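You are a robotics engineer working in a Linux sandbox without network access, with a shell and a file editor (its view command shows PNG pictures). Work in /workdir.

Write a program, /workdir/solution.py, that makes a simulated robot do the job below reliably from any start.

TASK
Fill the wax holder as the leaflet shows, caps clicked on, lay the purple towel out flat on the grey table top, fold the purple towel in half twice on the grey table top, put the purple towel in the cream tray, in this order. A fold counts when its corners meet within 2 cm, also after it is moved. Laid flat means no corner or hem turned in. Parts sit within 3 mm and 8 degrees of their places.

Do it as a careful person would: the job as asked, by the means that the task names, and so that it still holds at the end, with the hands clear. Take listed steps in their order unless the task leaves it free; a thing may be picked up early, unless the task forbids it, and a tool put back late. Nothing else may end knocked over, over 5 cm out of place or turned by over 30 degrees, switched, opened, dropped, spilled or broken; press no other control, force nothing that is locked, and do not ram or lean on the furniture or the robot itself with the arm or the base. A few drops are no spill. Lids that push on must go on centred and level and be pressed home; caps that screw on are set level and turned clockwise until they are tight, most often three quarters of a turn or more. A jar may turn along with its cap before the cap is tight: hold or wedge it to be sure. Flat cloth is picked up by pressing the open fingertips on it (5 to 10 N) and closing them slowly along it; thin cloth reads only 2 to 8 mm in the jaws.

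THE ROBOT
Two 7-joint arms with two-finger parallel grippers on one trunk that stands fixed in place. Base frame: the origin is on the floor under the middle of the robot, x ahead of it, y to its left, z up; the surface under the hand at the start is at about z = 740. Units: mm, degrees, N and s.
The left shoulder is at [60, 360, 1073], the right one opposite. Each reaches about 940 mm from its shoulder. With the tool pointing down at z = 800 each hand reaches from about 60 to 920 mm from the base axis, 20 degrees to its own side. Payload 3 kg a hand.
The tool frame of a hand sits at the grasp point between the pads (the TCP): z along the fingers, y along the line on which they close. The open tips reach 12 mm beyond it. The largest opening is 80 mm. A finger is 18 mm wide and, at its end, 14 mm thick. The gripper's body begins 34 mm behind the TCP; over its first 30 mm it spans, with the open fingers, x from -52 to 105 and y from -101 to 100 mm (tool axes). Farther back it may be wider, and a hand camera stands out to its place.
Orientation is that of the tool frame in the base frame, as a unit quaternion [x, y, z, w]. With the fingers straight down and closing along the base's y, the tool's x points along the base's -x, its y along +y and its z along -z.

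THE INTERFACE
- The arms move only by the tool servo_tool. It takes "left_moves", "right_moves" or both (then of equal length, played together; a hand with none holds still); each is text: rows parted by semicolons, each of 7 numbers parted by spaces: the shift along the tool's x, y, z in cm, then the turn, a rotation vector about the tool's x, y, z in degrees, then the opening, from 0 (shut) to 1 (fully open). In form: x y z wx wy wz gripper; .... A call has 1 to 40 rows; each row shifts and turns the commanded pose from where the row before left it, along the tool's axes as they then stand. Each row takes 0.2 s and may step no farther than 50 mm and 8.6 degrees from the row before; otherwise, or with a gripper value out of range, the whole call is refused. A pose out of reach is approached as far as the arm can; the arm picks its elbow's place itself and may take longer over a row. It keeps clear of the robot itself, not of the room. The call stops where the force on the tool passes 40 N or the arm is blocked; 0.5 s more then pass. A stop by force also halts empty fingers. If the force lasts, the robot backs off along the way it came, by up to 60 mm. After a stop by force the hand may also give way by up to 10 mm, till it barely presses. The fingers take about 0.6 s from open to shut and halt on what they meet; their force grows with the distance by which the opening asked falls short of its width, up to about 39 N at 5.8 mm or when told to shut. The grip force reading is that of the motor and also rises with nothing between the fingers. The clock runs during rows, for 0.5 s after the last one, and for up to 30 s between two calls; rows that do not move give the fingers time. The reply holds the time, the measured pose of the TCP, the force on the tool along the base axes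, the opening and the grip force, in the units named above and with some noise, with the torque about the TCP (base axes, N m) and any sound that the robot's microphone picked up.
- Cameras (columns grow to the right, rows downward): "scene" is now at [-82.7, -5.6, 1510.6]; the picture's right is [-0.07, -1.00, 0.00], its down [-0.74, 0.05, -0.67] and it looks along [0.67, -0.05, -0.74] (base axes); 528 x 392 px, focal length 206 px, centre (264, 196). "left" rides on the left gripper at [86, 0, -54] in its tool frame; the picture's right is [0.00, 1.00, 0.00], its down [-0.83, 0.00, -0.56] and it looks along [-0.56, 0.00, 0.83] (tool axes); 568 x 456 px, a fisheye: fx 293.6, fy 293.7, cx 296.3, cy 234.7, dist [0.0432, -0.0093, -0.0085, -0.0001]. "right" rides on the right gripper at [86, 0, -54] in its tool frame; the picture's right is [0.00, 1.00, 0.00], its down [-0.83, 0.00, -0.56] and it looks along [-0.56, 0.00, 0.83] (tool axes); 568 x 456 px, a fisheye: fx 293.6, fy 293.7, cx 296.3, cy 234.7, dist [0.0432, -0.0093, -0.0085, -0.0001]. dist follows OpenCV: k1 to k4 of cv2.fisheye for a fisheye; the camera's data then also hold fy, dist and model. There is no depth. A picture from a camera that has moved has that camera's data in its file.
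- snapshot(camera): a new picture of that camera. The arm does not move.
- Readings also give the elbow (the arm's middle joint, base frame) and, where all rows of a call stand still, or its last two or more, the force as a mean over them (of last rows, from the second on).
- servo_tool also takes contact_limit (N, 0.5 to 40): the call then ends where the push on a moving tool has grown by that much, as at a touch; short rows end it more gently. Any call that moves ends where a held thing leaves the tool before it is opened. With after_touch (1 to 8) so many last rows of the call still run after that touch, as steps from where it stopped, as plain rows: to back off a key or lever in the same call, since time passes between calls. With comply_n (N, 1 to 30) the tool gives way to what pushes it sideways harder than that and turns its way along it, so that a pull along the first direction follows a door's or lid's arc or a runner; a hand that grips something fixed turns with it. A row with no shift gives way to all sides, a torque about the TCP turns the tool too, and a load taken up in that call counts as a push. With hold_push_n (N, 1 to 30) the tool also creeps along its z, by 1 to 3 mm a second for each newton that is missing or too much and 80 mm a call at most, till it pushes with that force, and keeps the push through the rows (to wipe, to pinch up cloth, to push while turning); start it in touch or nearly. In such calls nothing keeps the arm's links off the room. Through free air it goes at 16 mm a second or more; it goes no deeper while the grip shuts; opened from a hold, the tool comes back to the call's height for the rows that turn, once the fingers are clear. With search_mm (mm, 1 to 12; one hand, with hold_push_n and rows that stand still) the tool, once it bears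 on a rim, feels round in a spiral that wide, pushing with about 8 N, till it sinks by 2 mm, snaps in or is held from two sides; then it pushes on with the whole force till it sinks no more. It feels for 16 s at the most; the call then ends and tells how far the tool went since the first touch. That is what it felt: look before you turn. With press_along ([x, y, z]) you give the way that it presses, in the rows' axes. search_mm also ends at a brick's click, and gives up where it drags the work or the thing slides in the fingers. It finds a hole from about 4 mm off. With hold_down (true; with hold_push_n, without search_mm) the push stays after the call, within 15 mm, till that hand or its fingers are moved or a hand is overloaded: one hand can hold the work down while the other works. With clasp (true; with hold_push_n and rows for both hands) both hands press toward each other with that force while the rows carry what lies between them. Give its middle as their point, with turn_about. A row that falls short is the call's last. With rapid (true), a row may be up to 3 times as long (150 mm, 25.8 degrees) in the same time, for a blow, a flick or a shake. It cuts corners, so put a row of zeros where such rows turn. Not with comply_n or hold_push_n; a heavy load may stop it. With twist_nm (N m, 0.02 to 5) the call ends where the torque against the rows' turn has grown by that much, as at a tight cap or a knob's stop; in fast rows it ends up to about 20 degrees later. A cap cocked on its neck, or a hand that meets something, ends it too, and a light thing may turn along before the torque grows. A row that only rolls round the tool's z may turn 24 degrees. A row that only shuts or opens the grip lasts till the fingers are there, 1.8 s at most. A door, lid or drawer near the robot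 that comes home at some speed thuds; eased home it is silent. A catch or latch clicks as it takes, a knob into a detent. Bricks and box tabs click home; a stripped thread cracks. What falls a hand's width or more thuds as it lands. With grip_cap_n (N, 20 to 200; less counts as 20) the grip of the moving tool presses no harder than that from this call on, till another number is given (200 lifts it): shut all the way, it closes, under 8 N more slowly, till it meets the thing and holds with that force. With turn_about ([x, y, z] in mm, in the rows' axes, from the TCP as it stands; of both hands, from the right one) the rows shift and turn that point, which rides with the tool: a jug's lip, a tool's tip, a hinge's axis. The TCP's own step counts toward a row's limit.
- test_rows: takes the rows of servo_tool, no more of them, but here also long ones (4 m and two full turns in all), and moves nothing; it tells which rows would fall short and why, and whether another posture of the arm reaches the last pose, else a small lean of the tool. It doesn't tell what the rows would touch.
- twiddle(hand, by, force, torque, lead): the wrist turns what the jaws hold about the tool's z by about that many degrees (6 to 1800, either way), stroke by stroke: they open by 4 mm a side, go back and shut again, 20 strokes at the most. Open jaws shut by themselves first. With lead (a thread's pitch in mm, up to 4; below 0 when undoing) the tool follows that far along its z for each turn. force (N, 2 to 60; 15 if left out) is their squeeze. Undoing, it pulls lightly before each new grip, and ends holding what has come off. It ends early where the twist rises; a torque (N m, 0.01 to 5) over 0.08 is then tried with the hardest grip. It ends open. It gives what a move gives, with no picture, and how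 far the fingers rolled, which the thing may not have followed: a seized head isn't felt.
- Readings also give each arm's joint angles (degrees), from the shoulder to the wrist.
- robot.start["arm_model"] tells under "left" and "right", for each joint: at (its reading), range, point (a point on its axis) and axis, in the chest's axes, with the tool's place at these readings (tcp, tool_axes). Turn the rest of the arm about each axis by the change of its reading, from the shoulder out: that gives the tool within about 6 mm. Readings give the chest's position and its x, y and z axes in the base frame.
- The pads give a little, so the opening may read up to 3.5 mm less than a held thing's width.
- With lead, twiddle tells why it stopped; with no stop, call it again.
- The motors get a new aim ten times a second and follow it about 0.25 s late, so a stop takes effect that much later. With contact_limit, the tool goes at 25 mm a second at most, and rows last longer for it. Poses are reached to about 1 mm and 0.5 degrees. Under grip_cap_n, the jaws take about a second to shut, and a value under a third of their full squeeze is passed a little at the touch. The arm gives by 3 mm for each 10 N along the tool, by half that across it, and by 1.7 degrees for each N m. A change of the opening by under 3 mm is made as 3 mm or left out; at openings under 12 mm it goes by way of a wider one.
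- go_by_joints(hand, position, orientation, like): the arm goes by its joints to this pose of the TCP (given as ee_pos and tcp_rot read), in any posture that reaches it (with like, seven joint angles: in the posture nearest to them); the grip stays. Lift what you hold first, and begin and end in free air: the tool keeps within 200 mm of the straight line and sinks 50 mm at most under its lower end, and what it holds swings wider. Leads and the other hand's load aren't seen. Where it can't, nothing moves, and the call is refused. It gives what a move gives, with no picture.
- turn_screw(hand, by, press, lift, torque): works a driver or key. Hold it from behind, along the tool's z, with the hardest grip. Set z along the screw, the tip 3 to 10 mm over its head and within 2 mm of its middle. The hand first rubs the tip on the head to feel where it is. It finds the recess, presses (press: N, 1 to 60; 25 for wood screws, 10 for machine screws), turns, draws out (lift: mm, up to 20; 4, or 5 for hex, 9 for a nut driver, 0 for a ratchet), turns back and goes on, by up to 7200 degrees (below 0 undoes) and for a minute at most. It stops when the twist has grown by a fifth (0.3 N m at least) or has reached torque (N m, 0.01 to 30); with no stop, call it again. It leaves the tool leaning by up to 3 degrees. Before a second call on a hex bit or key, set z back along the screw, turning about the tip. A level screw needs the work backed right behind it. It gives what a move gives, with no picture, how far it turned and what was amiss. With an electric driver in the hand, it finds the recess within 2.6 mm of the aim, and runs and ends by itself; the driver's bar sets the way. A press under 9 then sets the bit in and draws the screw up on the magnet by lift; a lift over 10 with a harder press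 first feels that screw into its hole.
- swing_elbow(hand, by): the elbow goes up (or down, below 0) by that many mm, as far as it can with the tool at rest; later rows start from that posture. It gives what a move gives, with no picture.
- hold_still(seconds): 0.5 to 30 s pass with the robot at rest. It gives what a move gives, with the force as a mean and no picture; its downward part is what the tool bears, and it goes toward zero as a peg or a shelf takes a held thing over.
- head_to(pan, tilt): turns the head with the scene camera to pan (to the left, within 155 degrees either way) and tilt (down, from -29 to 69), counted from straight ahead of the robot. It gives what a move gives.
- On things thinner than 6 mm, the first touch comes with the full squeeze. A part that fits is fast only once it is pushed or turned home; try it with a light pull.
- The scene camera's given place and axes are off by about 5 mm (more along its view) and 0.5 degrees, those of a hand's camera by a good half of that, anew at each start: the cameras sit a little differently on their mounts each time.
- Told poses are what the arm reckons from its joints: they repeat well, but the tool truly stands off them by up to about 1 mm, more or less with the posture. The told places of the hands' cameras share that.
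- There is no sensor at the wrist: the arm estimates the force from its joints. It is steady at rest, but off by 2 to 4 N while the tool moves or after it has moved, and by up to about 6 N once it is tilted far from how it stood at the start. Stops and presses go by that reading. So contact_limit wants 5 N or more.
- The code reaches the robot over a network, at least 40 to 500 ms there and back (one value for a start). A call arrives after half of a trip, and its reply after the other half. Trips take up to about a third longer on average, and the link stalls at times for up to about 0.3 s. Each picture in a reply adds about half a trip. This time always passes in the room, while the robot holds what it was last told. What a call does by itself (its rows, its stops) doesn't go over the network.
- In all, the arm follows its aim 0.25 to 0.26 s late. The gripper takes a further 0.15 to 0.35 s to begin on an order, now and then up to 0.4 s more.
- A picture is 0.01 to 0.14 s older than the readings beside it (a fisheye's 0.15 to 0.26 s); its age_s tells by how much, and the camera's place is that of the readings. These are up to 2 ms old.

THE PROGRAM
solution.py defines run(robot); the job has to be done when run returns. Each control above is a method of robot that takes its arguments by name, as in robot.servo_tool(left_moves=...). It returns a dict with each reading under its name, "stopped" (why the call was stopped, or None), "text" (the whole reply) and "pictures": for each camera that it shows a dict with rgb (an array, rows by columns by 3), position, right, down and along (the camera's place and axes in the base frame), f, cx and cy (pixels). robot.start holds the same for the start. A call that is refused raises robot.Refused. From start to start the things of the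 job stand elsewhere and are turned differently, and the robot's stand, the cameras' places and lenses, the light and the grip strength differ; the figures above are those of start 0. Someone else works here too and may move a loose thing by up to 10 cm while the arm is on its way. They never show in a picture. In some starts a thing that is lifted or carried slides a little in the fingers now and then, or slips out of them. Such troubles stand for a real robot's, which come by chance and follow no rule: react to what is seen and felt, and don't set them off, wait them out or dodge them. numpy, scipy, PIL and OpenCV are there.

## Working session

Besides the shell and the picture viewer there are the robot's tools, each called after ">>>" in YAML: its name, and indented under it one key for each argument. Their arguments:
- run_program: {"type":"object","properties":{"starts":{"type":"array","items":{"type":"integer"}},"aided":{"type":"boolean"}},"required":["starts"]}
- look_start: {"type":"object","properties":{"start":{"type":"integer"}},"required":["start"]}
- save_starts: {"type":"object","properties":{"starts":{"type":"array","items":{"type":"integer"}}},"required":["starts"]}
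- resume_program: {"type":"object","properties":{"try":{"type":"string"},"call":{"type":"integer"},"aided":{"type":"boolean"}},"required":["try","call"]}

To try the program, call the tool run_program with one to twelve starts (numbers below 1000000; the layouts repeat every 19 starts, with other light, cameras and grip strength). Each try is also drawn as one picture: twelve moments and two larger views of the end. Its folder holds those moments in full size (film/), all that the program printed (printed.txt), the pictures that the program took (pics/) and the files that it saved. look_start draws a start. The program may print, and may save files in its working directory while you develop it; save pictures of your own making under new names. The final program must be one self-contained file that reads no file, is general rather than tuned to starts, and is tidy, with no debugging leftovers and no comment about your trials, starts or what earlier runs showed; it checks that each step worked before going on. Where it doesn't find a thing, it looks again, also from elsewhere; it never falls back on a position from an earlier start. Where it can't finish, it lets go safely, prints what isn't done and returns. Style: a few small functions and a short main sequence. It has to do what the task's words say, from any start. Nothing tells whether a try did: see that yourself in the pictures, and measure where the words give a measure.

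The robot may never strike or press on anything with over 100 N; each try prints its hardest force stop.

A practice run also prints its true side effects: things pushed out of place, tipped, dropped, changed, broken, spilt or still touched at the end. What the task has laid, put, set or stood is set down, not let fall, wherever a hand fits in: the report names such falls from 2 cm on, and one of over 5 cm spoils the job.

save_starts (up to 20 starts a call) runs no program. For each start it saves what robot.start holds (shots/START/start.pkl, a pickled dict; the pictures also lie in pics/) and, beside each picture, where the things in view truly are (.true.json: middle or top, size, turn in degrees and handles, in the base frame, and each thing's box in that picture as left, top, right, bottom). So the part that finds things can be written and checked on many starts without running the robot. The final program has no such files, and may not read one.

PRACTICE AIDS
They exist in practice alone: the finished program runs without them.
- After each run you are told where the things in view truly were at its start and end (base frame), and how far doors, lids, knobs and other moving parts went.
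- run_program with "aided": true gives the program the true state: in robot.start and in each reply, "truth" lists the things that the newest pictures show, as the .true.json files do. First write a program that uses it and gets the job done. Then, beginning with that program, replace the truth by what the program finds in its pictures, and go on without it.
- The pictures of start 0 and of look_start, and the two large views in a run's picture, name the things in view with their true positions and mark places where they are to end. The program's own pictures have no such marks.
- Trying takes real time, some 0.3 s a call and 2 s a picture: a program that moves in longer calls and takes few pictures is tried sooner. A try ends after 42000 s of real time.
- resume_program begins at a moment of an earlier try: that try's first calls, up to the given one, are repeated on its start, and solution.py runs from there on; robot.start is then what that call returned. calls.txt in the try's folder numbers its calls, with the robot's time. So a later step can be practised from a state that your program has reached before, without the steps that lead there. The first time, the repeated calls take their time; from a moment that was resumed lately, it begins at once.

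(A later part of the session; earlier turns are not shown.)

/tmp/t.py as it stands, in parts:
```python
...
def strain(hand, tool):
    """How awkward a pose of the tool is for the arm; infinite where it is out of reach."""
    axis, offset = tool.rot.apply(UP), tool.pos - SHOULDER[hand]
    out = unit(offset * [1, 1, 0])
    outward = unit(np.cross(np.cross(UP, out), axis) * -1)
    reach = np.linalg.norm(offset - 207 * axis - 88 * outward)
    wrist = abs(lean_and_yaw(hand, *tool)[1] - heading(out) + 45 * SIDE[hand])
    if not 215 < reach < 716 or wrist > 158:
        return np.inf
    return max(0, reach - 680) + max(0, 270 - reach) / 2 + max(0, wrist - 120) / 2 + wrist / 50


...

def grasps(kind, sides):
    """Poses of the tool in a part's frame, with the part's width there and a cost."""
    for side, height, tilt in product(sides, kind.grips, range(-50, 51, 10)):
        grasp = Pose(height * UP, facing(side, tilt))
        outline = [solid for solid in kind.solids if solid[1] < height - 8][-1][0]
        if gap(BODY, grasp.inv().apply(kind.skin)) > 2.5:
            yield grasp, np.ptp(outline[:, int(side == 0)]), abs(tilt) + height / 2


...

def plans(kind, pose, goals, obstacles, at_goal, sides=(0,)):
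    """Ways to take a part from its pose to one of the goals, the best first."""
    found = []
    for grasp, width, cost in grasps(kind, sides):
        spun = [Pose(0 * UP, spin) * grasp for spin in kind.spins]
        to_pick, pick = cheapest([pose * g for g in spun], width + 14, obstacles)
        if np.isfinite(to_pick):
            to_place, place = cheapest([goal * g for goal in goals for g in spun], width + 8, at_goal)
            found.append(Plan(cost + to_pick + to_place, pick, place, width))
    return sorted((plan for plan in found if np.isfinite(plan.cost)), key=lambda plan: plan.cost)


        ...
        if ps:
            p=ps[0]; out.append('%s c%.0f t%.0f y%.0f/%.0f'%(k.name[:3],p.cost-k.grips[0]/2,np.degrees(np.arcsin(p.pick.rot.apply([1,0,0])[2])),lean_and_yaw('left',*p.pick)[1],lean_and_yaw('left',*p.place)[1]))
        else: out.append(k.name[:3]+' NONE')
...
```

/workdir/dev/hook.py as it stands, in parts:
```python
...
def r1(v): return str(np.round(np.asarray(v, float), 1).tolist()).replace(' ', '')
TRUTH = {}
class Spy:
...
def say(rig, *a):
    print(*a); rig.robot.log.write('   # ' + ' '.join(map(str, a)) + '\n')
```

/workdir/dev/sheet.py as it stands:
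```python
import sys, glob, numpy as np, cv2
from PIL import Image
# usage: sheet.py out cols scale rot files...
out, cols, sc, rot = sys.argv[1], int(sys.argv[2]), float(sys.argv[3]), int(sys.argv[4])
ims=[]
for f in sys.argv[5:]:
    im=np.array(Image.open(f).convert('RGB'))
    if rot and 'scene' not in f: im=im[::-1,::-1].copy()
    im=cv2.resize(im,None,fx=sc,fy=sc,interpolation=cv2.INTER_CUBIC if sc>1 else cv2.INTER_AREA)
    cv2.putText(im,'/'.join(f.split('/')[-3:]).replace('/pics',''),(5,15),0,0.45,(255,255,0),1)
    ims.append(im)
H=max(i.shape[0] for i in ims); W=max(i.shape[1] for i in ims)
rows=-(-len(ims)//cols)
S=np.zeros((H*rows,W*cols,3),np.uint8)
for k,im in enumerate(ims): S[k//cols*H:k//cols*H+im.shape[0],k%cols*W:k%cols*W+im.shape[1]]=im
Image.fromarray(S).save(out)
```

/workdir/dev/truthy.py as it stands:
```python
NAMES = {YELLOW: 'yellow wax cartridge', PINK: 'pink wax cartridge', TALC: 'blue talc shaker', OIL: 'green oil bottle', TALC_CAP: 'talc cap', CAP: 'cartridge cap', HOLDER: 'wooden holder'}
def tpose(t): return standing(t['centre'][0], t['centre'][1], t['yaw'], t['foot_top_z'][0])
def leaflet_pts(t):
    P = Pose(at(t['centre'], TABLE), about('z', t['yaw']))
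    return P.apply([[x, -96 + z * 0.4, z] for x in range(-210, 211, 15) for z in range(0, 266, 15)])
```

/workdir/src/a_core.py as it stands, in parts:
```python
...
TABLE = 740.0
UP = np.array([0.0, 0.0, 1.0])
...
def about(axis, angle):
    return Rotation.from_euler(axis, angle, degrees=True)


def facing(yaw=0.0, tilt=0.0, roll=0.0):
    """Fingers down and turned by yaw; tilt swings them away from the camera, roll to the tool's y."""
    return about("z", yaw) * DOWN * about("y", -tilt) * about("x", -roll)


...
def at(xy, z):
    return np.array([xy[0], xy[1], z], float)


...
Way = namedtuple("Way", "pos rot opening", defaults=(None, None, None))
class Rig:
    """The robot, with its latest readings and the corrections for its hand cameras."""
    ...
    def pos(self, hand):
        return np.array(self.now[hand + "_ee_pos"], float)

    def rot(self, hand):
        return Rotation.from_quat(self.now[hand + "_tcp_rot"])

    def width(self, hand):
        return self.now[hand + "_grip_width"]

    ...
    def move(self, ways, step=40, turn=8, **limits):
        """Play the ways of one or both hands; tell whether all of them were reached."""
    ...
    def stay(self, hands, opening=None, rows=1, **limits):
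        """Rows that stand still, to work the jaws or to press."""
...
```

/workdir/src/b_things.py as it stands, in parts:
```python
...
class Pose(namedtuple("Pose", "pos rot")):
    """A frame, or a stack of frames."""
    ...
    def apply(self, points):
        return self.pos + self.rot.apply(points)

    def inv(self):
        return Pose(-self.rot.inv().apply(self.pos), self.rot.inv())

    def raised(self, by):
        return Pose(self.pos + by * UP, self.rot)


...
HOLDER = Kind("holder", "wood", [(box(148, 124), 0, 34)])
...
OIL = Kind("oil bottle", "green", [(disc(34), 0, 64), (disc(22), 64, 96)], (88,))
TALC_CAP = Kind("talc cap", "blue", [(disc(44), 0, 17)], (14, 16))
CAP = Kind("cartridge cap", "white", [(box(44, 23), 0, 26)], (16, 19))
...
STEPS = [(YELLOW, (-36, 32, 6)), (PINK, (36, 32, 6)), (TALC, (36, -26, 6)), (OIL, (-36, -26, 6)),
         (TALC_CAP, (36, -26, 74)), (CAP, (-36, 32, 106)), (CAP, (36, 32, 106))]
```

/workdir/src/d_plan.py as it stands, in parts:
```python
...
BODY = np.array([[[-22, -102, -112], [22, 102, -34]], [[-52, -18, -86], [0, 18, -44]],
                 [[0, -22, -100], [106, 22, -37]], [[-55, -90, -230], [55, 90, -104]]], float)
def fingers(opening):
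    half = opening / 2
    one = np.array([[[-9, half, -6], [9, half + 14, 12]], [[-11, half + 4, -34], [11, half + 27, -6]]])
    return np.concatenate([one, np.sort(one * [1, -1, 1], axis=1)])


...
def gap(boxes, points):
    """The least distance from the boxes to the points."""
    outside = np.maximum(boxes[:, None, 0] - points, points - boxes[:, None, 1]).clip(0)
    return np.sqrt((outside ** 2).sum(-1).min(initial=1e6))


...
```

```bash
cd /workdir && python3 - <<'E'
import re
p='src/d_plan.py'; s=open(p).read()
s=s.replace("if not 215 < reach < 716 or wrist > 158:","if not 150 < reach < 716 or wrist > 158:")
s=s.replace("max(0, 270 - reach) / 2","max(0, 250 - reach) / 4")
s=s.replace("abs(tilt) + height / 2","abs(tilt) + height / 2 + side / 2")
s=s.replace("def plans(kind, pose, goals, obstacles, at_goal, sides=(0,)):","def plans(kind, pose, goals, obstacles, at_goal):")
s=s.replace("grasps(kind, sides):\n        spun","grasps(kind):\n        spun")
s=s.replace("def grasps(kind, sides):","def grasps(kind):")
s=s.replace("product(sides, kind.grips, range(-50, 51, 10))","product((0,) if kind.round else (0, 90), kind.grips, range(-50, 51, 5))")
open(p,'w').write(s)
p='dev/m5.py'; s=open(p).read()
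s=s.replace("'%s c%.0f t%.0f y%.0f/%.0f'%(k.name[:3],","'%s w%.0f c%.0f t%.0f y%.0f/%.0f'%(k.name[:3],p.width,")
open(p,'w').write(s)
E
cat src/a_core.py src/b_things.py src/d_plan.py dev/hook.py dev/truthy.py dev/m5.py > /tmp/t.py && python3 /tmp/t.py
```

```text
0 yel w23 c10 t0 y-28/-90 | pin w23 c38 t0 y-95/-90 | tal w44 c30 t-20 y-95/0 | oil w22 c13 t-5 y-43/-30 | tal w44 c21 t-5 y-99/30 | car w23 c8 t0 y-19/-90 | car w23 c15 t0 y-184/-90 2.1s
1 yel w23 c17 t0 y-114/-85 | pin w23 c9 t0 y-141/-85 | tal w44 c35 t-20 y-68/-160 | oil w22 c21 t10 y-8/5 | tal NONE | car w23 c11 t0 y-27/-85 | car w23 c20 t0 y-75/-85 1.5s
2 yel w23 c13 t0 y-19/-102 | pin w23 c24 t0 y-135/-102 | tal w44 c64 t-30 y-68/18 | oil w22 c56 t0 y-23/-42 | tal w44 c50 t0 y-12/-12 | car w23 c20 t0 y-75/-102 | car w23 c41 t25 y-33/-102 1.9s
3 yel w23 c3 t0 y-116/-0 | pin w23 c9 t0 y-106/0 | tal w44 c33 t-20 y64/-90 | oil w22 c14 t-5 y-32/-90 | tal w44 c32 t0 y-139/-60 | car w23 c7 t0 y-81/-0 | car w23 c38 t10 y-140/0 1.6s
4 yel w44 c55 t0 y3/-128 | pin w23 c30 t0 y7/-38 | tal w44 c61 t40 y-190/52 | oil w22 c15 t-5 y-43/-128 | tal w44 c21 t-5 y-118/-98 | car w23 c17 t0 y-62/-38 | car w23 c8 t0 y-153/-38 1.2s
5 yel w23 c2 t0 y-6/-64 | pin w23 c18 t0 y-97/-64 | tal w44 c30 t-20 y-77/26 | oil w22 c13 t-5 y-73/-4 | tal w44 c21 t-5 y-54/56 | car w23 c19 t0 y-95/-64 | car w23 c5 t0 y-85/-64 1.9s
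6 yel w23 c2 t0 y-84/-90 | pin w23 c13 t0 y-1/-90 | tal w44 c52 t-20 y-45/0 | oil w22 c26 t0 y-60/-30 | tal w44 c37 t-5 y-23/30 | car w44 c85 t0 y26/-0 | car w23 c7 t0 y-35/-90 2.1s
7 yel w23 c3 t0 y-77/13 | pin w23 c9 t0 y-125/13 | tal w44 c31 t-20 y43/-77 | oil w22 c17 t-10 y-27/-107 | tal w44 c24 t-5 y-140/-47 | car w23 c8 t0 y-105/13 | car w23 c8 t0 y12/13 1.7s
8 yel w23 c31 t0 y17/-17 | pin w23 c9 t0 y-116/-17 | tal w44 c30 t-20 y-73/-107 | oil w22 c14 t-5 y-41/-107 | tal w44 c19 t-5 y-58/-77 | car w23 c71 t30 y-177/-17 | car NONE 1.5s
9 yel w23 c3 t0 y-38/-85 | pin w23 c18 t0 y-83/-85 | tal w44 c29 t-20 y-32/5 | oil w22 c15 t-5 y-132/-25 | tal w44 c25 t-5 y-169/35 | car w23 c10 t0 y-135/-85 | car w23 c6 t0 y-90/-85 1.5s
10 yel w23 c1 t0 y-65/-91 | pin NONE | tal w44 c30 t-20 y-88/-1 | oil w22 c13 t-5 y-48/-31 | tal w44 c21 t-10 y-56/29 | car w23 c8 t0 y-155/-91 | car w23 c7 t0 y7/-91 1.6s
11 yel w23 c13 t-10 y-14/-106 | pin w23 c9 t0 y-103/-106 | tal w44 c38 t-20 y-31/-166 | oil w22 c21 t10 y2/-16 | tal w44 c26 t-5 y-136/-166 | car w44 c98 t0 y-164/-16 | car w23 c38 t-20 y-19/-106 1.6s
12 yel w23 c3 t0 y5/-1 | pin w23 c9 t0 y-33/-181 | tal w44 c45 t30 y-173/-91 | oil w22 c20 t10 y-43/-91 | tal w44 c41 t5 y-97/-91 | car w23 c27 t0 y-76/-1 | car NONE 2.0s
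13 yel w23 c2 t0 y38/-67 | pin w23 c12 t0 y-89/-67 | tal w44 c30 t-20 y-96/23 | oil w22 c13 t-5 y-45/-7 | tal w44 c21 t-5 y-37/53 | car w23 c7 t0 y-116/-67 | car w23 c6 t0 y-20/-67 1.6s
14 yel w23 c3 t0 y-47/-66 | pin w23 c9 t-5 y-55/-66 | tal w44 c30 t-20 y-46/-156 | oil w22 c15 t-5 y-42/-156 | tal w44 c24 t-10 y-41/-126 | car w23 c16 t-5 y-26/-66 | car w23 c9 t0 y-108/-66 1.4s
15 yel w23 c16 t0 y-85/6 | pin w23 c12 t0 y-56/6 | tal w44 c32 t-20 y-46/96 | oil w22 c14 t-5 y-45/66 | tal w44 c28 t0 y-43/96 | car w23 c7 t0 y7/6 | car w23 c6 t0 y-69/6 1.7s
16 yel w23 c17 t-10 y-46/-71 | pin w23 c13 t0 y-29/-71 | tal w44 c31 t-20 y-142/19 | oil w22 c14 t-5 y-86/-11 | tal w44 c22 t-5 y53/49 | car w23 c7 t0 y-114/-71 | car w23 c5 t0 y-41/-71 1.7s
17 yel w23 c3 t0 y37/-79 | pin w23 c13 t0 y18/-79 | tal w44 c44 t-20 y-50/11 | oil w22 c22 t0 y7/-19 | tal w44 c29 t-5 y-52/41 | car w23 c7 t0 y-68/-79 | car w23 c11 t0 y-148/-79 1.7s
18 yel w23 c13 t0 y-129/-86 | pin w23 c20 t10 y-9/-86 | tal w44 c31 t-20 y-91/4 | oil w22 c13 t-5 y-62/-26 | tal w44 c20 t-5 y-52/34 | car w23 c7 t0 y-27/-86 | car w23 c7 t0 y-101/-86 1.7s
```

```bash
cd /workdir && sed -i 's/\[(disc(44), 0, 17)\], (14, 16))/[(disc(44), 0, 17)], (14, 16, 18))/' src/b_things.py && cat > dev/e17.py <<'E'
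L = 'left'
def tool(rig): return Pose(rig.pos(L), rig.rot(L))
def travel(rig, to, opening, obstacles, load=None):
    here = tool(rig)
    boxes = np.concatenate([BODY, fingers(max(opening, rig.opening[L]))] + ([load] if load is not None else []))
    path = [here] + [Pose(w.pos, w.rot) for w in rig.path(L, [Way(*to)], 25, 12)]
    for z in np.arange(max(here.pos[2], to.pos[2]), 1150, 15):
        if all(gap(boxes, Pose(at(p.pos, z), p.rot).inv().apply(obstacles)) > 14 for p in path): break
    return rig.move({L: [Way(at(here.pos, z)), Way(at(to.pos, z), to.rot, opening), Way(to.pos)]})
def words(rig):
    known = ('time', 'left_', 'right_', 'chest', 'head pan', 'left joints', 'right joints', 'stops so far')
    return [l[:110] for l in rig.now['text'].split('\n') if not l.startswith(known)]
def run(robot):
    rig = Rig(Spy(robot))
    def snap(tag):
        r = rig.robot.snapshot(camera=L)
        DATA.append((tag, r['pictures'][L], r['truth'], rig.pos(L), rig.rot(L).as_quat(), rig.width(L)))
    DATA = []
    def brief(name): return [(t['centre'], t['yaw'], t['tilt']) for t in rig.robot.seen.get(name, [])]
    def survey():
        for p, R in [((470, 330, 1060), facing(0, -20)), ((640, 120, 1060), facing(-90, -25)), ((760, 330, 1060), facing(-170, -30)), ((660, 420, 1060), facing(-20, -15))]:
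            ok = rig.move({L: [Way(at(rig.pos(L), 1060)), Way(np.array(p, float), R, 80)]}); snap('survey')
    survey()
    caps = list(TRUTH['cartridge cap']); assert len(caps) == 2, caps
    H = tpose(TRUTH['wooden holder'][0])
    leaf = leaflet_pts(TRUTH['waxing leaflet'][0]); say(rig, 'leaflet', TRUTH['waxing leaflet'][0]['centre'], TRUTH['waxing leaflet'][0]['yaw'])
    now = [tpose(caps.pop() if k is CAP else TRUTH[NAMES[k]][0]) for k, _ in STEPS]
    def near(name, p):
        return min(TRUTH[name], key=lambda t: np.linalg.norm(np.array(t['centre'])[:2] - p[:2]))
    done = set()
    for i, (k, seat) in enumerate(STEPS):
      base = [j for j in range(i) if STEPS[j][1][:2] == seat[:2]]
      if base and base[0] not in done: continue
      for attempt in range(2):
        def obs(skip): return np.concatenate([H.apply(HOLDER.skin), leaf] + [p.apply(STEPS[j][0].skin) for j, p in enumerate(now) if j not in skip])
        goal = H * Pose(np.array(seat, float), about('z', 0))
        ps = plans(k, now[i], [goal], obs([i]), obs([i] + base))
        if not ps: say(rig, k.name, 'NO PLAN'); break
        p = ps[0]
        ok = travel(rig, p.pick.raised(k.size[2] + TABLE - p.pick.pos[2] + 28), p.width + 30, obs([]))
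        snap('pre %d' % i)
        t = near(NAMES[k], now[i].pos); q = tpose(t)
        if np.linalg.norm(q.pos - now[i].pos) > 3 or NAMES[k] not in rig.robot.seen:
            say(rig, k.name, 'MOVED', r1(q.pos - now[i].pos), NAMES[k] in rig.robot.seen)
            survey(); now[i] = tpose(near(NAMES[k], now[i].pos)); H = tpose(TRUTH['wooden holder'][0]); continue
        ok2 = rig.move({L: [Way(opening=p.width + 14), Way(p.pick.pos + 12 * UP)]}, step=25) and rig.move({L: [Way(*p.pick)]}, contact_limit=8)
        if not (ok and ok2): say(rig, k.name, 'APPROACH', ok, ok2, r1(rig.pos(L) - p.pick.pos), words(rig))
        rig.stay([L], 0); w0 = rig.width(L)
        snap('held %d' % i)
        held = tool(rig).inv() * now[i]
        pts = held.apply(k.skin); load = np.array([[pts.min(0), pts.max(0)]])
        rim = 28 if not base else 20
        ok = travel(rig, p.place.raised(rim + 20), 0, obs([i]), load)
        if not ok:
            say(rig, k.name, 'CARRY', r1(rig.pos(L)), rig.width(L), words(rig))
        snap('over %d' % i)
        if rig.width(L) < w0 - 5 or not ok and rig.now['stopped']:
            rig.robot.hold_still(seconds=2); snap('dropped'); survey(); say(rig, '  lies', [(t['centre'], t['yaw'], t['tilt']) for t in TRUTH[NAMES[k]]]); break
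        exp = (tool(rig) * held).apply([0, 0, k.size[2] / 2])
        t = near(NAMES[k], exp); d = np.array(t['centre']) - exp
        if np.abs(d).max() > 1.5 or t['tilt'] > 1: say(rig, k.name, 'SLID', r1(rig.rot(L).inv().apply(d)), 'tilt', t['tilt'])
        H2 = tpose(TRUTH['wooden holder'][0])
        place = H2 * (H.inv() * p.place)
        if np.linalg.norm(H2.pos - H.pos) > 1.5: say(rig, 'HOLDER MOVED', r1(H2.pos - H.pos))
        for j in done: now[j] = H2 * (H.inv() * now[j])
        H = H2
        if base:
            b = near(NAMES[STEPS[base[0]][0]], H.pos); place = Pose(place.pos + at(np.array(b['centre']) - place.apply(held.pos), 0), place.rot)
        if t['tilt'] < 2: place = Pose(place.pos - d * (np.abs(d) > 1), place.rot)
        rig.move({L: [Way(*place.raised(rim + 4))]})
        snap('rim %d' % i)
        rig.move({L: [Way(*place.raised(-3))]}, contact_limit=6)
        z1 = rig.pos(L) - place.pos; w1 = words(rig); z2 = w2 = None
        if base:
            snap('set %d' % i)
            rig.stay([L], 0, rows=8, hold_push_n=28, press_along=rig.rot(L).inv().apply(-UP).tolist()); z2 = r1(rig.pos(L) - place.pos); w2 = words(rig)
        snap('in %d' % i)
        rig.stay([L], p.width + 8)
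        rig.move({L: [Way(at(rig.pos(L), 905))]})
        snap('after %d' % i)
        t = near(NAMES[k], place.pos)
        now[i] = H * Pose(np.array(seat, float), about('z', 0))
        say(rig, k.name[:9], 'w%.0f' % w0, 'stop', r1(z1), z2, [w for w in w1 + (w2 or []) if 'stopped in' not in w], 'end', r1(H.inv().apply(t['centre'])), t['tilt'], t['foot_top_z'])
        if t['tilt'] < 5 and t['foot_top_z'][0] < TABLE + seat[2] + 8: done.add(i)
        break
    survey()
    for d in DATA: d[1].pop('rgb')
    pickle.dump(DATA, open('data.pkl', 'wb'))
    print('DONE', len(done), 't', rig.now['time'])
E
cat src/a_core.py src/b_things.py src/d_plan.py dev/hook.py dev/truthy.py dev/e17.py > solution.py
```

```text
(no output)
```

>>> run_program:
  starts: [100,101,102,103]
  aided: true

```text
start 100: the program ran to its end; ended at 172 s after 127 calls; force stops 0; side effects: none; picture: runs/029_start100/film.png
truly, at the start (base frame, mm): wooden holder middle [491.0, 291.0, 757.0], turned -64.0 degrees; yellow wax cartridge middle [608.0, 157.0, 800.0], turned -6.0 degrees; pink wax cartridge middle [742.0, 61.0, 800.0], turned -97.0 degrees; green oil bottle middle [549.0, 69.0, 788.0], turned 17.0 degrees; blue talc shaker middle [415.0, 141.0, 780.0], turned -137.0 degrees; cartridge cap middle [674.0, 78.0, 753.0], turned -85.0 degrees; cartridge cap middle [629.0, 361.0, 753.0], turned 85.0 degrees; talc cap middle [809.0, 328.0, 748.0], turned -159.0 degrees; purple towel middle [550.0, -185.0, 767.0], its own corners [[502.0, -264.0, 743.0], [585.0, -186.0, 743.0], [636.0, -62.0, 755.0], [418.0, -161.0, 745.0]], 26% lying open; grey table top top [710.0, -150.0, 740.0], turned -90.0 degrees; cream tray inside top [515.0, -485.0, 744.0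], turned -90.0 degrees; waxing leaflet middle [907.0, -22.0, 873.0], turned -90.0 degrees
truly, at the end (base frame, mm): wooden holder middle [492.0, 291.0, 757.0], turned -64.0 degrees; yellow wax cartridge middle [505.0, 337.0, 806.0], turned -64.0 degrees; pink wax cartridge middle [537.0, 274.0, 806.0], turned -64.0 degrees; green oil bottle middle [451.0, 312.0, 794.0], turned 85.0 degrees; blue talc shaker middle [484.0, 248.0, 786.0], turned -33.0 degrees; cartridge cap middle [537.0, 274.0, 859.0], turned -64.0 degrees; cartridge cap middle [505.0, 337.0, 859.0], turned 116.0 degrees; talc cap middle [484.0, 248.0, 825.0], turned -45.0 degrees; purple towel middle [550.0, -185.0, 767.0], its own corners [[502.0, -264.0, 743.0], [585.0, -186.0, 743.0], [636.0, -62.0, 755.0], [418.0, -161.0, 745.0]], 26% lying open; grey table top top [710.0, -150.0, 740.0], turned -90.0 degrees; cream tray inside top [515.0, -485.0, 744.0], turned -90.0 degrees; waxing leaflet middle [907.0, -22.0, 873.0], turned -90.0 degrees
leaflet [907.0, -22.0, 873.0] -90.0
yellow ca w23 stop [0.4,-0.2,-0.6] None [] end [-35.6,31.8,66.0] 0 [746.0, 866.0]
pink cart w23 stop [-0.0,-0.6,0.1] None [] end [35.5,31.7,66.0] 0 [746.0, 866.0]
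talc shak w44 stop [-0.5,-0.3,0.1] None [] end [35.1,-26.0,46.0] 0 [746.0, 827.0]
oil bottle SLID [-0.3,-0.0,2.0] tilt 0
oil bottl w22 stop [0.9,-0.6,-0.2] None [] end [-36.4,-26.7,54.0] 0 [746.0, 842.0]
talc cap w43 stop [0.7,-0.2,2.3] [1.0,-0.6,-3.8] ['heard: snap'] end [35.6,-25.1,85.0] 0 [816.0, 833.0]
cartridge w23 stop [0.0,0.7,1.8] [1.6,0.3,-1.4] ['heard: snap'] end [-35.2,32.7,119.0] 0 [846.0, 872.0]
cartridge w23 stop [-0.0,-0.8,12.3] [1.1,-0.8,-1.2] ['heard: snap'] end [35.0,33.0,119.0] 0 [846.0, 872.0]
DONE 7 t 171.4

start 101: the program ran to its end; ended at 181 s after 113 calls; force stops 1, the hardest at 104 N; side effects: wx oil on the floor; picture: runs/029_start101/film.png
truly, at the start (base frame, mm): wooden holder middle [366.0, 387.0, 757.0], turned -90.0 degrees; yellow wax cartridge middle [550.0, 377.0, 800.0], turned 96.0 degrees; pink wax cartridge middle [376.0, 239.0, 800.0], turned 179.0 degrees; green oil bottle middle [644.0, 166.0, 788.0], turned 165.0 degrees; blue talc shaker middle [367.0, 534.0, 780.0], turned 45.0 degrees; cartridge cap middle [543.0, 235.0, 753.0], turned -35.0 degrees; cartridge cap middle [698.0, 281.0, 753.0], turned 116.0 degrees; talc cap middle [543.0, 552.0, 748.0], turned 67.0 degrees; purple towel middle [467.0, 20.0, 770.0], its own corners [[388.0, -28.0, 743.0], [499.0, 10.0, 744.0], [585.0, 123.0, 756.0], [338.0, 65.0, 746.0]], 26% lying open; grey table top top [660.0, 50.0, 740.0], turned -90.0 degrees; cream tray inside top [465.0, -285.0, 744.0], turned -90.0 degrees; cream tray middle [465.0, -285.0, 754.0], turned -90.0 degrees
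truly, at the end (base frame, mm): wooden holder middle [366.0, 387.0, 757.0], turned -90.0 degrees; yellow wax cartridge middle [398.0, 424.0, 806.0], turned 90.0 degrees; pink wax cartridge middle [399.0, 350.0, 806.0], turned 90.0 degrees; green oil bottle middle [-88.0, 381.0, 17.0], turned -89.0 degrees; blue talc shaker middle [343.0, 440.0, 814.0], turned 72.0 degrees; cartridge cap middle [399.0, 350.0, 859.0], turned -90.0 degrees; cartridge cap middle [398.0, 424.0, 859.0], turned 90.0 degrees; talc cap middle [543.0, 552.0, 748.0], turned 67.0 degrees; purple towel middle [467.0, 20.0, 770.0], its own corners [[388.0, -28.0, 743.0], [499.0, 10.0, 744.0], [585.0, 123.0, 756.0], [338.0, 65.0, 746.0]], 26% lying open; grey table top top [660.0, 50.0, 740.0], turned -90.0 degrees; cream tray inside top [465.0, -285.0, 744.0], turned -90.0 degrees; waxing leaflet middle [859.0, 170.0, 873.0], turned -88.0 degrees; cream tray middle [465.0, -285.0, 754.0], turned -90.0 degrees
leaflet [859.0, 170.0, 873.0] -88.0
yellow ca w23 stop [0.2,-0.8,0.4] None [] end [-37.0,32.0,66.0] 0 [746.0, 866.0]
pink cart w23 stop [0.1,-0.3,0.3] None [] end [37.0,33.0,66.0] 0 [746.0, 866.0]
talc shaker CARRY [352.1,438.4,943.7] 44.0 ['left hand out of reach, approached as far as the arm can: row 9 (row 9: joint 4 at its end (1 is at the should']
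talc shak w44 stop [13.3,83.2,131.8] None ['left hand out of reach, approached as far as the arm can: row 1 (row 1: joint 4 at its end (1 is at the should'] end [-52.0,-22.0,74.0] 0 [774.0, 855.0]
oil bottle CARRY [339.2,423.2,942.1] 21.8 ['stopped in row 17 (left hand): the force on the tool passed its limit at 104 N (the readings are from after th']
  lies [([-88.0, 381.0, 17.0], -89.0, 90)]
cartridge w44 stop [-0.3,0.4,12.7] [1.1,-0.3,0.5] ['heard: snap'] end [-37.0,32.0,119.0] 0 [846.0, 872.0]
cartridge w23 stop [0.0,0.5,12.4] [0.8,0.5,0.3] ['heard: snap'] end [37.0,33.0,119.0] 0 [846.0, 872.0]
DONE 4 t 180.5

start 102: the program ran to its end; ended at 186 s after 127 calls; force stops 0; side effects: none; picture: runs/029_start102/film.png
truly, at the start (base frame, mm): wooden holder middle [638.0, 473.0, 757.0], turned -166.0 degrees; yellow wax cartridge middle [511.0, 270.0, 800.0], turned -77.0 degrees; pink wax cartridge middle [659.0, 192.0, 800.0], turned -125.0 degrees; green oil bottle middle [852.0, 309.0, 788.0], turned -42.0 degrees; blue talc shaker middle [593.0, 312.0, 780.0], turned 118.0 degrees; cartridge cap middle [702.0, 127.0, 753.0], turned -168.0 degrees; cartridge cap middle [799.0, 241.0, 753.0], turned -105.0 degrees; talc cap middle [775.0, 166.0, 748.0], turned 130.0 degrees; purple towel middle [713.0, -76.0, 768.0], its own corners [[629.0, -115.0, 743.0], [746.0, -85.0, 743.0], [847.0, 23.0, 748.0], [601.0, -16.0, 745.0]], 27% lying open; grey table top top [860.0, -50.0, 740.0], turned -90.0 degrees; cream tray inside top [665.0, -385.0, 744.0], turned -90.0 degrees
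truly, at the end (base frame, mm): wooden holder middle [639.0, 473.0, 757.0], turned -166.0 degrees; yellow wax cartridge middle [682.0, 451.0, 806.0], turned 14.0 degrees; pink wax cartridge middle [613.0, 434.0, 806.0], turned 14.0 degrees; green oil bottle middle [667.0, 507.0, 794.0], turned -136.0 degrees; blue talc shaker middle [599.0, 491.0, 786.0], turned 14.0 degrees; cartridge cap middle [613.0, 434.0, 859.0], turned -166.0 degrees; cartridge cap middle [682.0, 451.0, 859.0], turned 14.0 degrees; talc cap middle [599.0, 491.0, 825.0], turned -123.0 degrees; purple towel middle [713.0, -76.0, 768.0], its own corners [[629.0, -115.0, 743.0], [746.0, -85.0, 743.0], [847.0, 23.0, 748.0], [601.0, -16.0, 745.0]], 27% lying open; grey table top top [860.0, -50.0, 740.0], turned -90.0 degrees; cream tray inside top [665.0, -385.0, 744.0], turned -90.0 degrees
leaflet [1025.0, 231.0, 873.0] -80.0
yellow ca w23 stop [0.2,-0.8,0.0] None [] end [-36.2,32.7,66.0] 0 [746.0, 866.0]
pink cartridge SLID [-2.1,0.2,0.7] tilt 0
pink cart w23 stop [0.2,0.5,-0.3] None [] end [35.6,31.3,66.0] 0 [746.0, 866.0]
talc shaker SLID [1.3,2.0,0.1] tilt 0
talc shak w44 stop [0.0,0.8,-0.4] None [] end [36.6,-26.7,46.0] 0 [746.0, 827.0]
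oil bottle SLID [2.3,0.6,0.2] tilt 1
oil bottl w20 stop [-0.0,0.4,1.5] None [] end [-35.4,-26.2,54.0] 0 [746.0, 842.0]
talc cap SLID [-1.7,1.0,-0.7] tilt 0
talc cap w43 stop [0.4,0.4,2.8] [2.2,0.9,1.1] ['heard: snap'] end [34.5,-27.1,85.0] 0 [816.0, 833.0]
cartridge cap SLID [-2.3,-0.1,-0.4] tilt 0
cartridge w23 stop [0.4,-0.1,0.9] [2.1,0.1,-0.7] ['heard: snap'] end [-36.4,31.7,119.0] 0 [846.0, 872.0]
cartridge w23 stop [0.8,-0.0,1.0] [1.8,-0.3,-0.6] ['heard: snap'] end [34.7,31.6,119.0] 0 [846.0, 872.0]
DONE 7 t 185.5

start 103: the program crashed; ended at 15 s after 8 calls; force stops 0; side effects: none; picture: runs/029_start103/film.png
truly, at the start (base frame, mm): wooden holder middle [625.0, 268.0, 757.0], turned 163.0 degrees; yellow wax cartridge middle [762.0, 199.0, 800.0], turned 17.0 degrees; pink wax cartridge middle [770.0, 124.0, 800.0], turned 64.0 degrees; green oil bottle middle [787.0, 475.0, 788.0], turned -71.0 degrees; blue talc shaker middle [633.0, 405.0, 780.0], turned 47.0 degrees; cartridge cap middle [747.0, 306.0, 753.0], turned 80.0 degrees; cartridge cap middle [918.0, 272.0, 753.0], turned 3.0 degrees; talc cap middle [586.0, 77.0, 748.0], turned 122.0 degrees; purple towel middle [681.0, -72.0, 769.0], its own corners [[637.0, -151.0, 743.0], [716.0, -71.0, 743.0], [747.0, 61.0, 754.0], [556.0, -68.0, 744.0]], 25% lying open; grey table top top [860.0, -50.0, 740.0], turned -90.0 degrees; cream tray inside top [665.0, -385.0, 744.0], turned -90.0 degrees; cream tray middle [665.0, -385.0, 754.0], turned -90.0 degrees
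truly, at the end (base frame, mm): wooden holder middle [625.0, 268.0, 757.0], turned 163.0 degrees; yellow wax cartridge middle [762.0, 199.0, 800.0], turned 17.0 degrees; pink wax cartridge middle [770.0, 124.0, 800.0], turned 64.0 degrees; green oil bottle middle [787.0, 475.0, 788.0], turned -71.0 degrees; blue talc shaker middle [633.0, 405.0, 780.0], turned 47.0 degrees; cartridge cap middle [747.0, 306.0, 753.0], turned 80.0 degrees; cartridge cap middle [918.0, 272.0, 753.0], turned 3.0 degrees; talc cap middle [586.0, 77.0, 748.0], turned 122.0 degrees; purple towel middle [681.0, -72.0, 769.0], its own corners [[637.0, -151.0, 743.0], [716.0, -71.0, 743.0], [747.0, 61.0, 754.0], [556.0, -68.0, 744.0]], 25% lying open; grey table top top [860.0, -50.0, 740.0], turned -90.0 degrees; cream tray inside top [665.0, -385.0, 744.0], turned -90.0 degrees; cream tray middle [665.0, -385.0, 754.0], turned -90.0 degrees
Traceback (most recent call last):
  File "solution.py", line 345, in run
    leaf = leaflet_pts(TRUTH['waxing leaflet'][0]); say(rig, 'leaflet', TRUTH['waxing leaflet'][0]['centre'], TRUTH['waxing leaflet'][0]['yaw'])
                       ~~~~~^^^^^^^^^^^^^^^^^^
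KeyError: 'waxing leaflet'
```

```bash
cd /workdir; cut -c1-420 runs/029_start101/log.txt | sed -n 38,75p
```

```text
36 servo_tool {} | l n1 [398.1,350.7,845.3] F[-0.7,0.4,1.4] w30.7/0.0 j[76,-71,-93,160,-86,71,-36] t54.8 []
37 servo_tool {} | l n2 [397.8,350.9,905.0] F[-0.9,1.4,-0.8] w30.7/0.1 j[72,-72,-81,160,-75,76,-39] t55.9 []
38 snapshot {'camera': 'left'} tNone 
   # pink cart w23 stop [0.1,-0.3,0.3] None [] end [37.0,33.0,66.0] 0 [746.0, 866.0]
39 servo_tool {} | l n12 [366.3,533.4,848.5] F[-0.2,0.5,1.8] w74.4/0.1 j[40,-57,-101,160,-72,38,-40] t60.4 []
40 snapshot {'camera': 'left'} tNone 
41 servo_tool {} | l n3 [367.6,534.4,812.1] F[0.1,-0.4,2.0] w58.1/0.0 j[46,-56,-110,158,-79,34,-37] t62.5 []
42 servo_tool {'contact_limit': 8} | l n1 [366.9,533.3,800.0] F[-0.6,-0.4,2.6] w58.1/0.0 j[49,-56,-113,157,-82,33,-35] t63.6 []
43 servo_tool {} | l n1 [366.8,533.5,799.9] F[-0.2,-0.5,2.1] w44.0/43.9 j[49,-56,-113,157,-81,33,-35] t65.7 []
44 snapshot {'camera': 'left'} tNone 
45 servo_tool {} | l n15 [352.1,438.4,943.7] F[0.5,-0.6,-0.6] w44.0/44.1 j[108,72,-116,174,82,75,-92] t71.1 ['left hand out of reach, approached as far as the arm can: row 9 (row 9: joint 4 at its end (1 is at the shoulder); short by 19.0 mm and 5.0 degrees)']
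   # talc shaker CARRY [352.1,438.4,943.7] 44.0 ['left hand out of reach, approached as far as the arm can: row 9 (row 9: joint 4 at its end (1 is at the should']
46 snapshot {'camera': 'left'} tNone 
47 servo_tool {} | l n4 [353.4,435.3,940.0] F[0.2,-0.4,0.3] w44.0/43.9 j[102,89,-108,174,90,92,-92] t72.7 ['left hand out of reach, approached as far as the arm can: row 1 (row 1: joint 4 at its end (1 is at the shoulder); short by 30.0 mm and 5.0 degrees)']
48 snapshot {'camera': 'left'} tNone 
49 servo_tool {'contact_limit': 6} | l n5 [353.3,434.2,937.8] F[0.1,0.3,0.8] w44.0/43.3 j[103,88,-108,174,90,90,-92] t73.9 ['left hand out of reach, approached as far as the arm can: row 1 (row 1: joint 4 at its end (1 is at the shoulder); short by 30.0 mm and 4.0 degrees)']
50 snapshot {'camera': 'left'} tNone 
51 servo_tool {} | l n1 [353.3,434.3,937.9] F[0.1,0.3,1.7] w52.2/0.1 j[103,88,-108,174,90,90,-92] t75.8 ['heard: thud']
52 servo_tool {} | l n1 [354.8,435.2,926.8] F[-0.7,-0.5,2.4] w52.2/0.0 j[104,81,-107,174,90,83,-92] t76.8 ['left hand out of reach, approached as far as the arm can: row 1 (row 1: joint 4 at its end (1 is at the shoulder); short by 22.0 mm and 0.0 degrees)']
53 snapshot {'camera': 'left'} tNone 
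   # talc shak w44 stop [13.3,83.2,131.8] None ['left hand out of reach, approached as far as the arm can: row 1 (row 1: joint 4 at its end (1 is at the should'] end [-52.0,-22.0,74.0] 0 [774.0, 855.0]
54 servo_tool {} | l n13 [644.4,169.0,863.9] F[-0.1,0.3,-0.2] w52.2/0.0 j[150,-42,-128,110,-44,50,-14] t83.0 []
55 snapshot {'camera': 'left'} tNone 
56 servo_tool {} | l n2 [642.9,165.5,841.2] F[0.0,-0.2,1.4] w35.9/0.1 j[150,-46,-128,110,-49,50,-11] t84.7 []
57 servo_tool {'contact_limit': 8} | l n1 [644.5,165.9,827.5] F[-0.3,0.1,0.7] w35.9/0.1 j[150,-49,-128,109,-51,50,-10] t85.9 []
58 servo_tool {} | l n1 [644.5,166.2,827.4] F[0.0,0.0,1.0] w21.8/43.0 j[150,-49,-128,109,-52,50,-10] t87.2 []
59 snapshot {'camera': 'left'} tNone 
60 servo_tool {} | l n17 [339.2,423.2,942.1] F[-0.4,0.1,-0.8] w21.8/43.8 j[32,-53,-55,170,-50,59,-8] t92.1 ['stopped in row 17 (left hand): the force on the tool passed its limit at 104 N (the readings are from after the stop); the commanded pose is now the measured one']
   # oil bottle CARRY [339.2,423.2,942.1] 21.8 ['stopped in row 17 (left hand): the force on the tool passed its limit at 104 N (the readings are from after th']
61 snapshot {'camera': 'left'} tNone 
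62 hold_still {'seconds': 2} t95.1 []
63 snapshot {'camera': 'left'} tNone 
64 servo_tool {} | l n10 [470.0,329.9,1060.7] F[-0.5,2.0,-1.1] w79.9/0.0 j[53,-16,-46,130,-8,82,12] t98.3 ['heard: thud, thud, thud']
65 snapshot {'camera': 'left'} tNone 
66 servo_tool {} | l n17 [625.2,140.2,1060.4] F[-1.1,0.5,0.3] w79.9/0.1 j[150,-63,-86,90,-73,114,-22] t104.2 ['left hand out of reach, approached as far as the arm can: row 16 (row 16: the arm would meet the other arm; short by 9.0 mm and 3.0 degrees)']
67 snapshot {'camera': 'left'} tNone 
68 servo_tool {} | l n17 [759.1,331.3,1059.3] F[-0.5,-1.7,0.1] w79.9/0.0 j[119,-78,-80,104,-100,79,-124] t108.8 []
69 snapshot {'camera': 'left'} tNone 
```

```bash
cd /workdir && python3 dev/sheet.py dev/a.png 4 0.85 1 $(for s in 100 101 102 103; do ls runs/029_start$s/pics/*_left.png | sed -n 2,5p; done)
```

```text
(no output)
```

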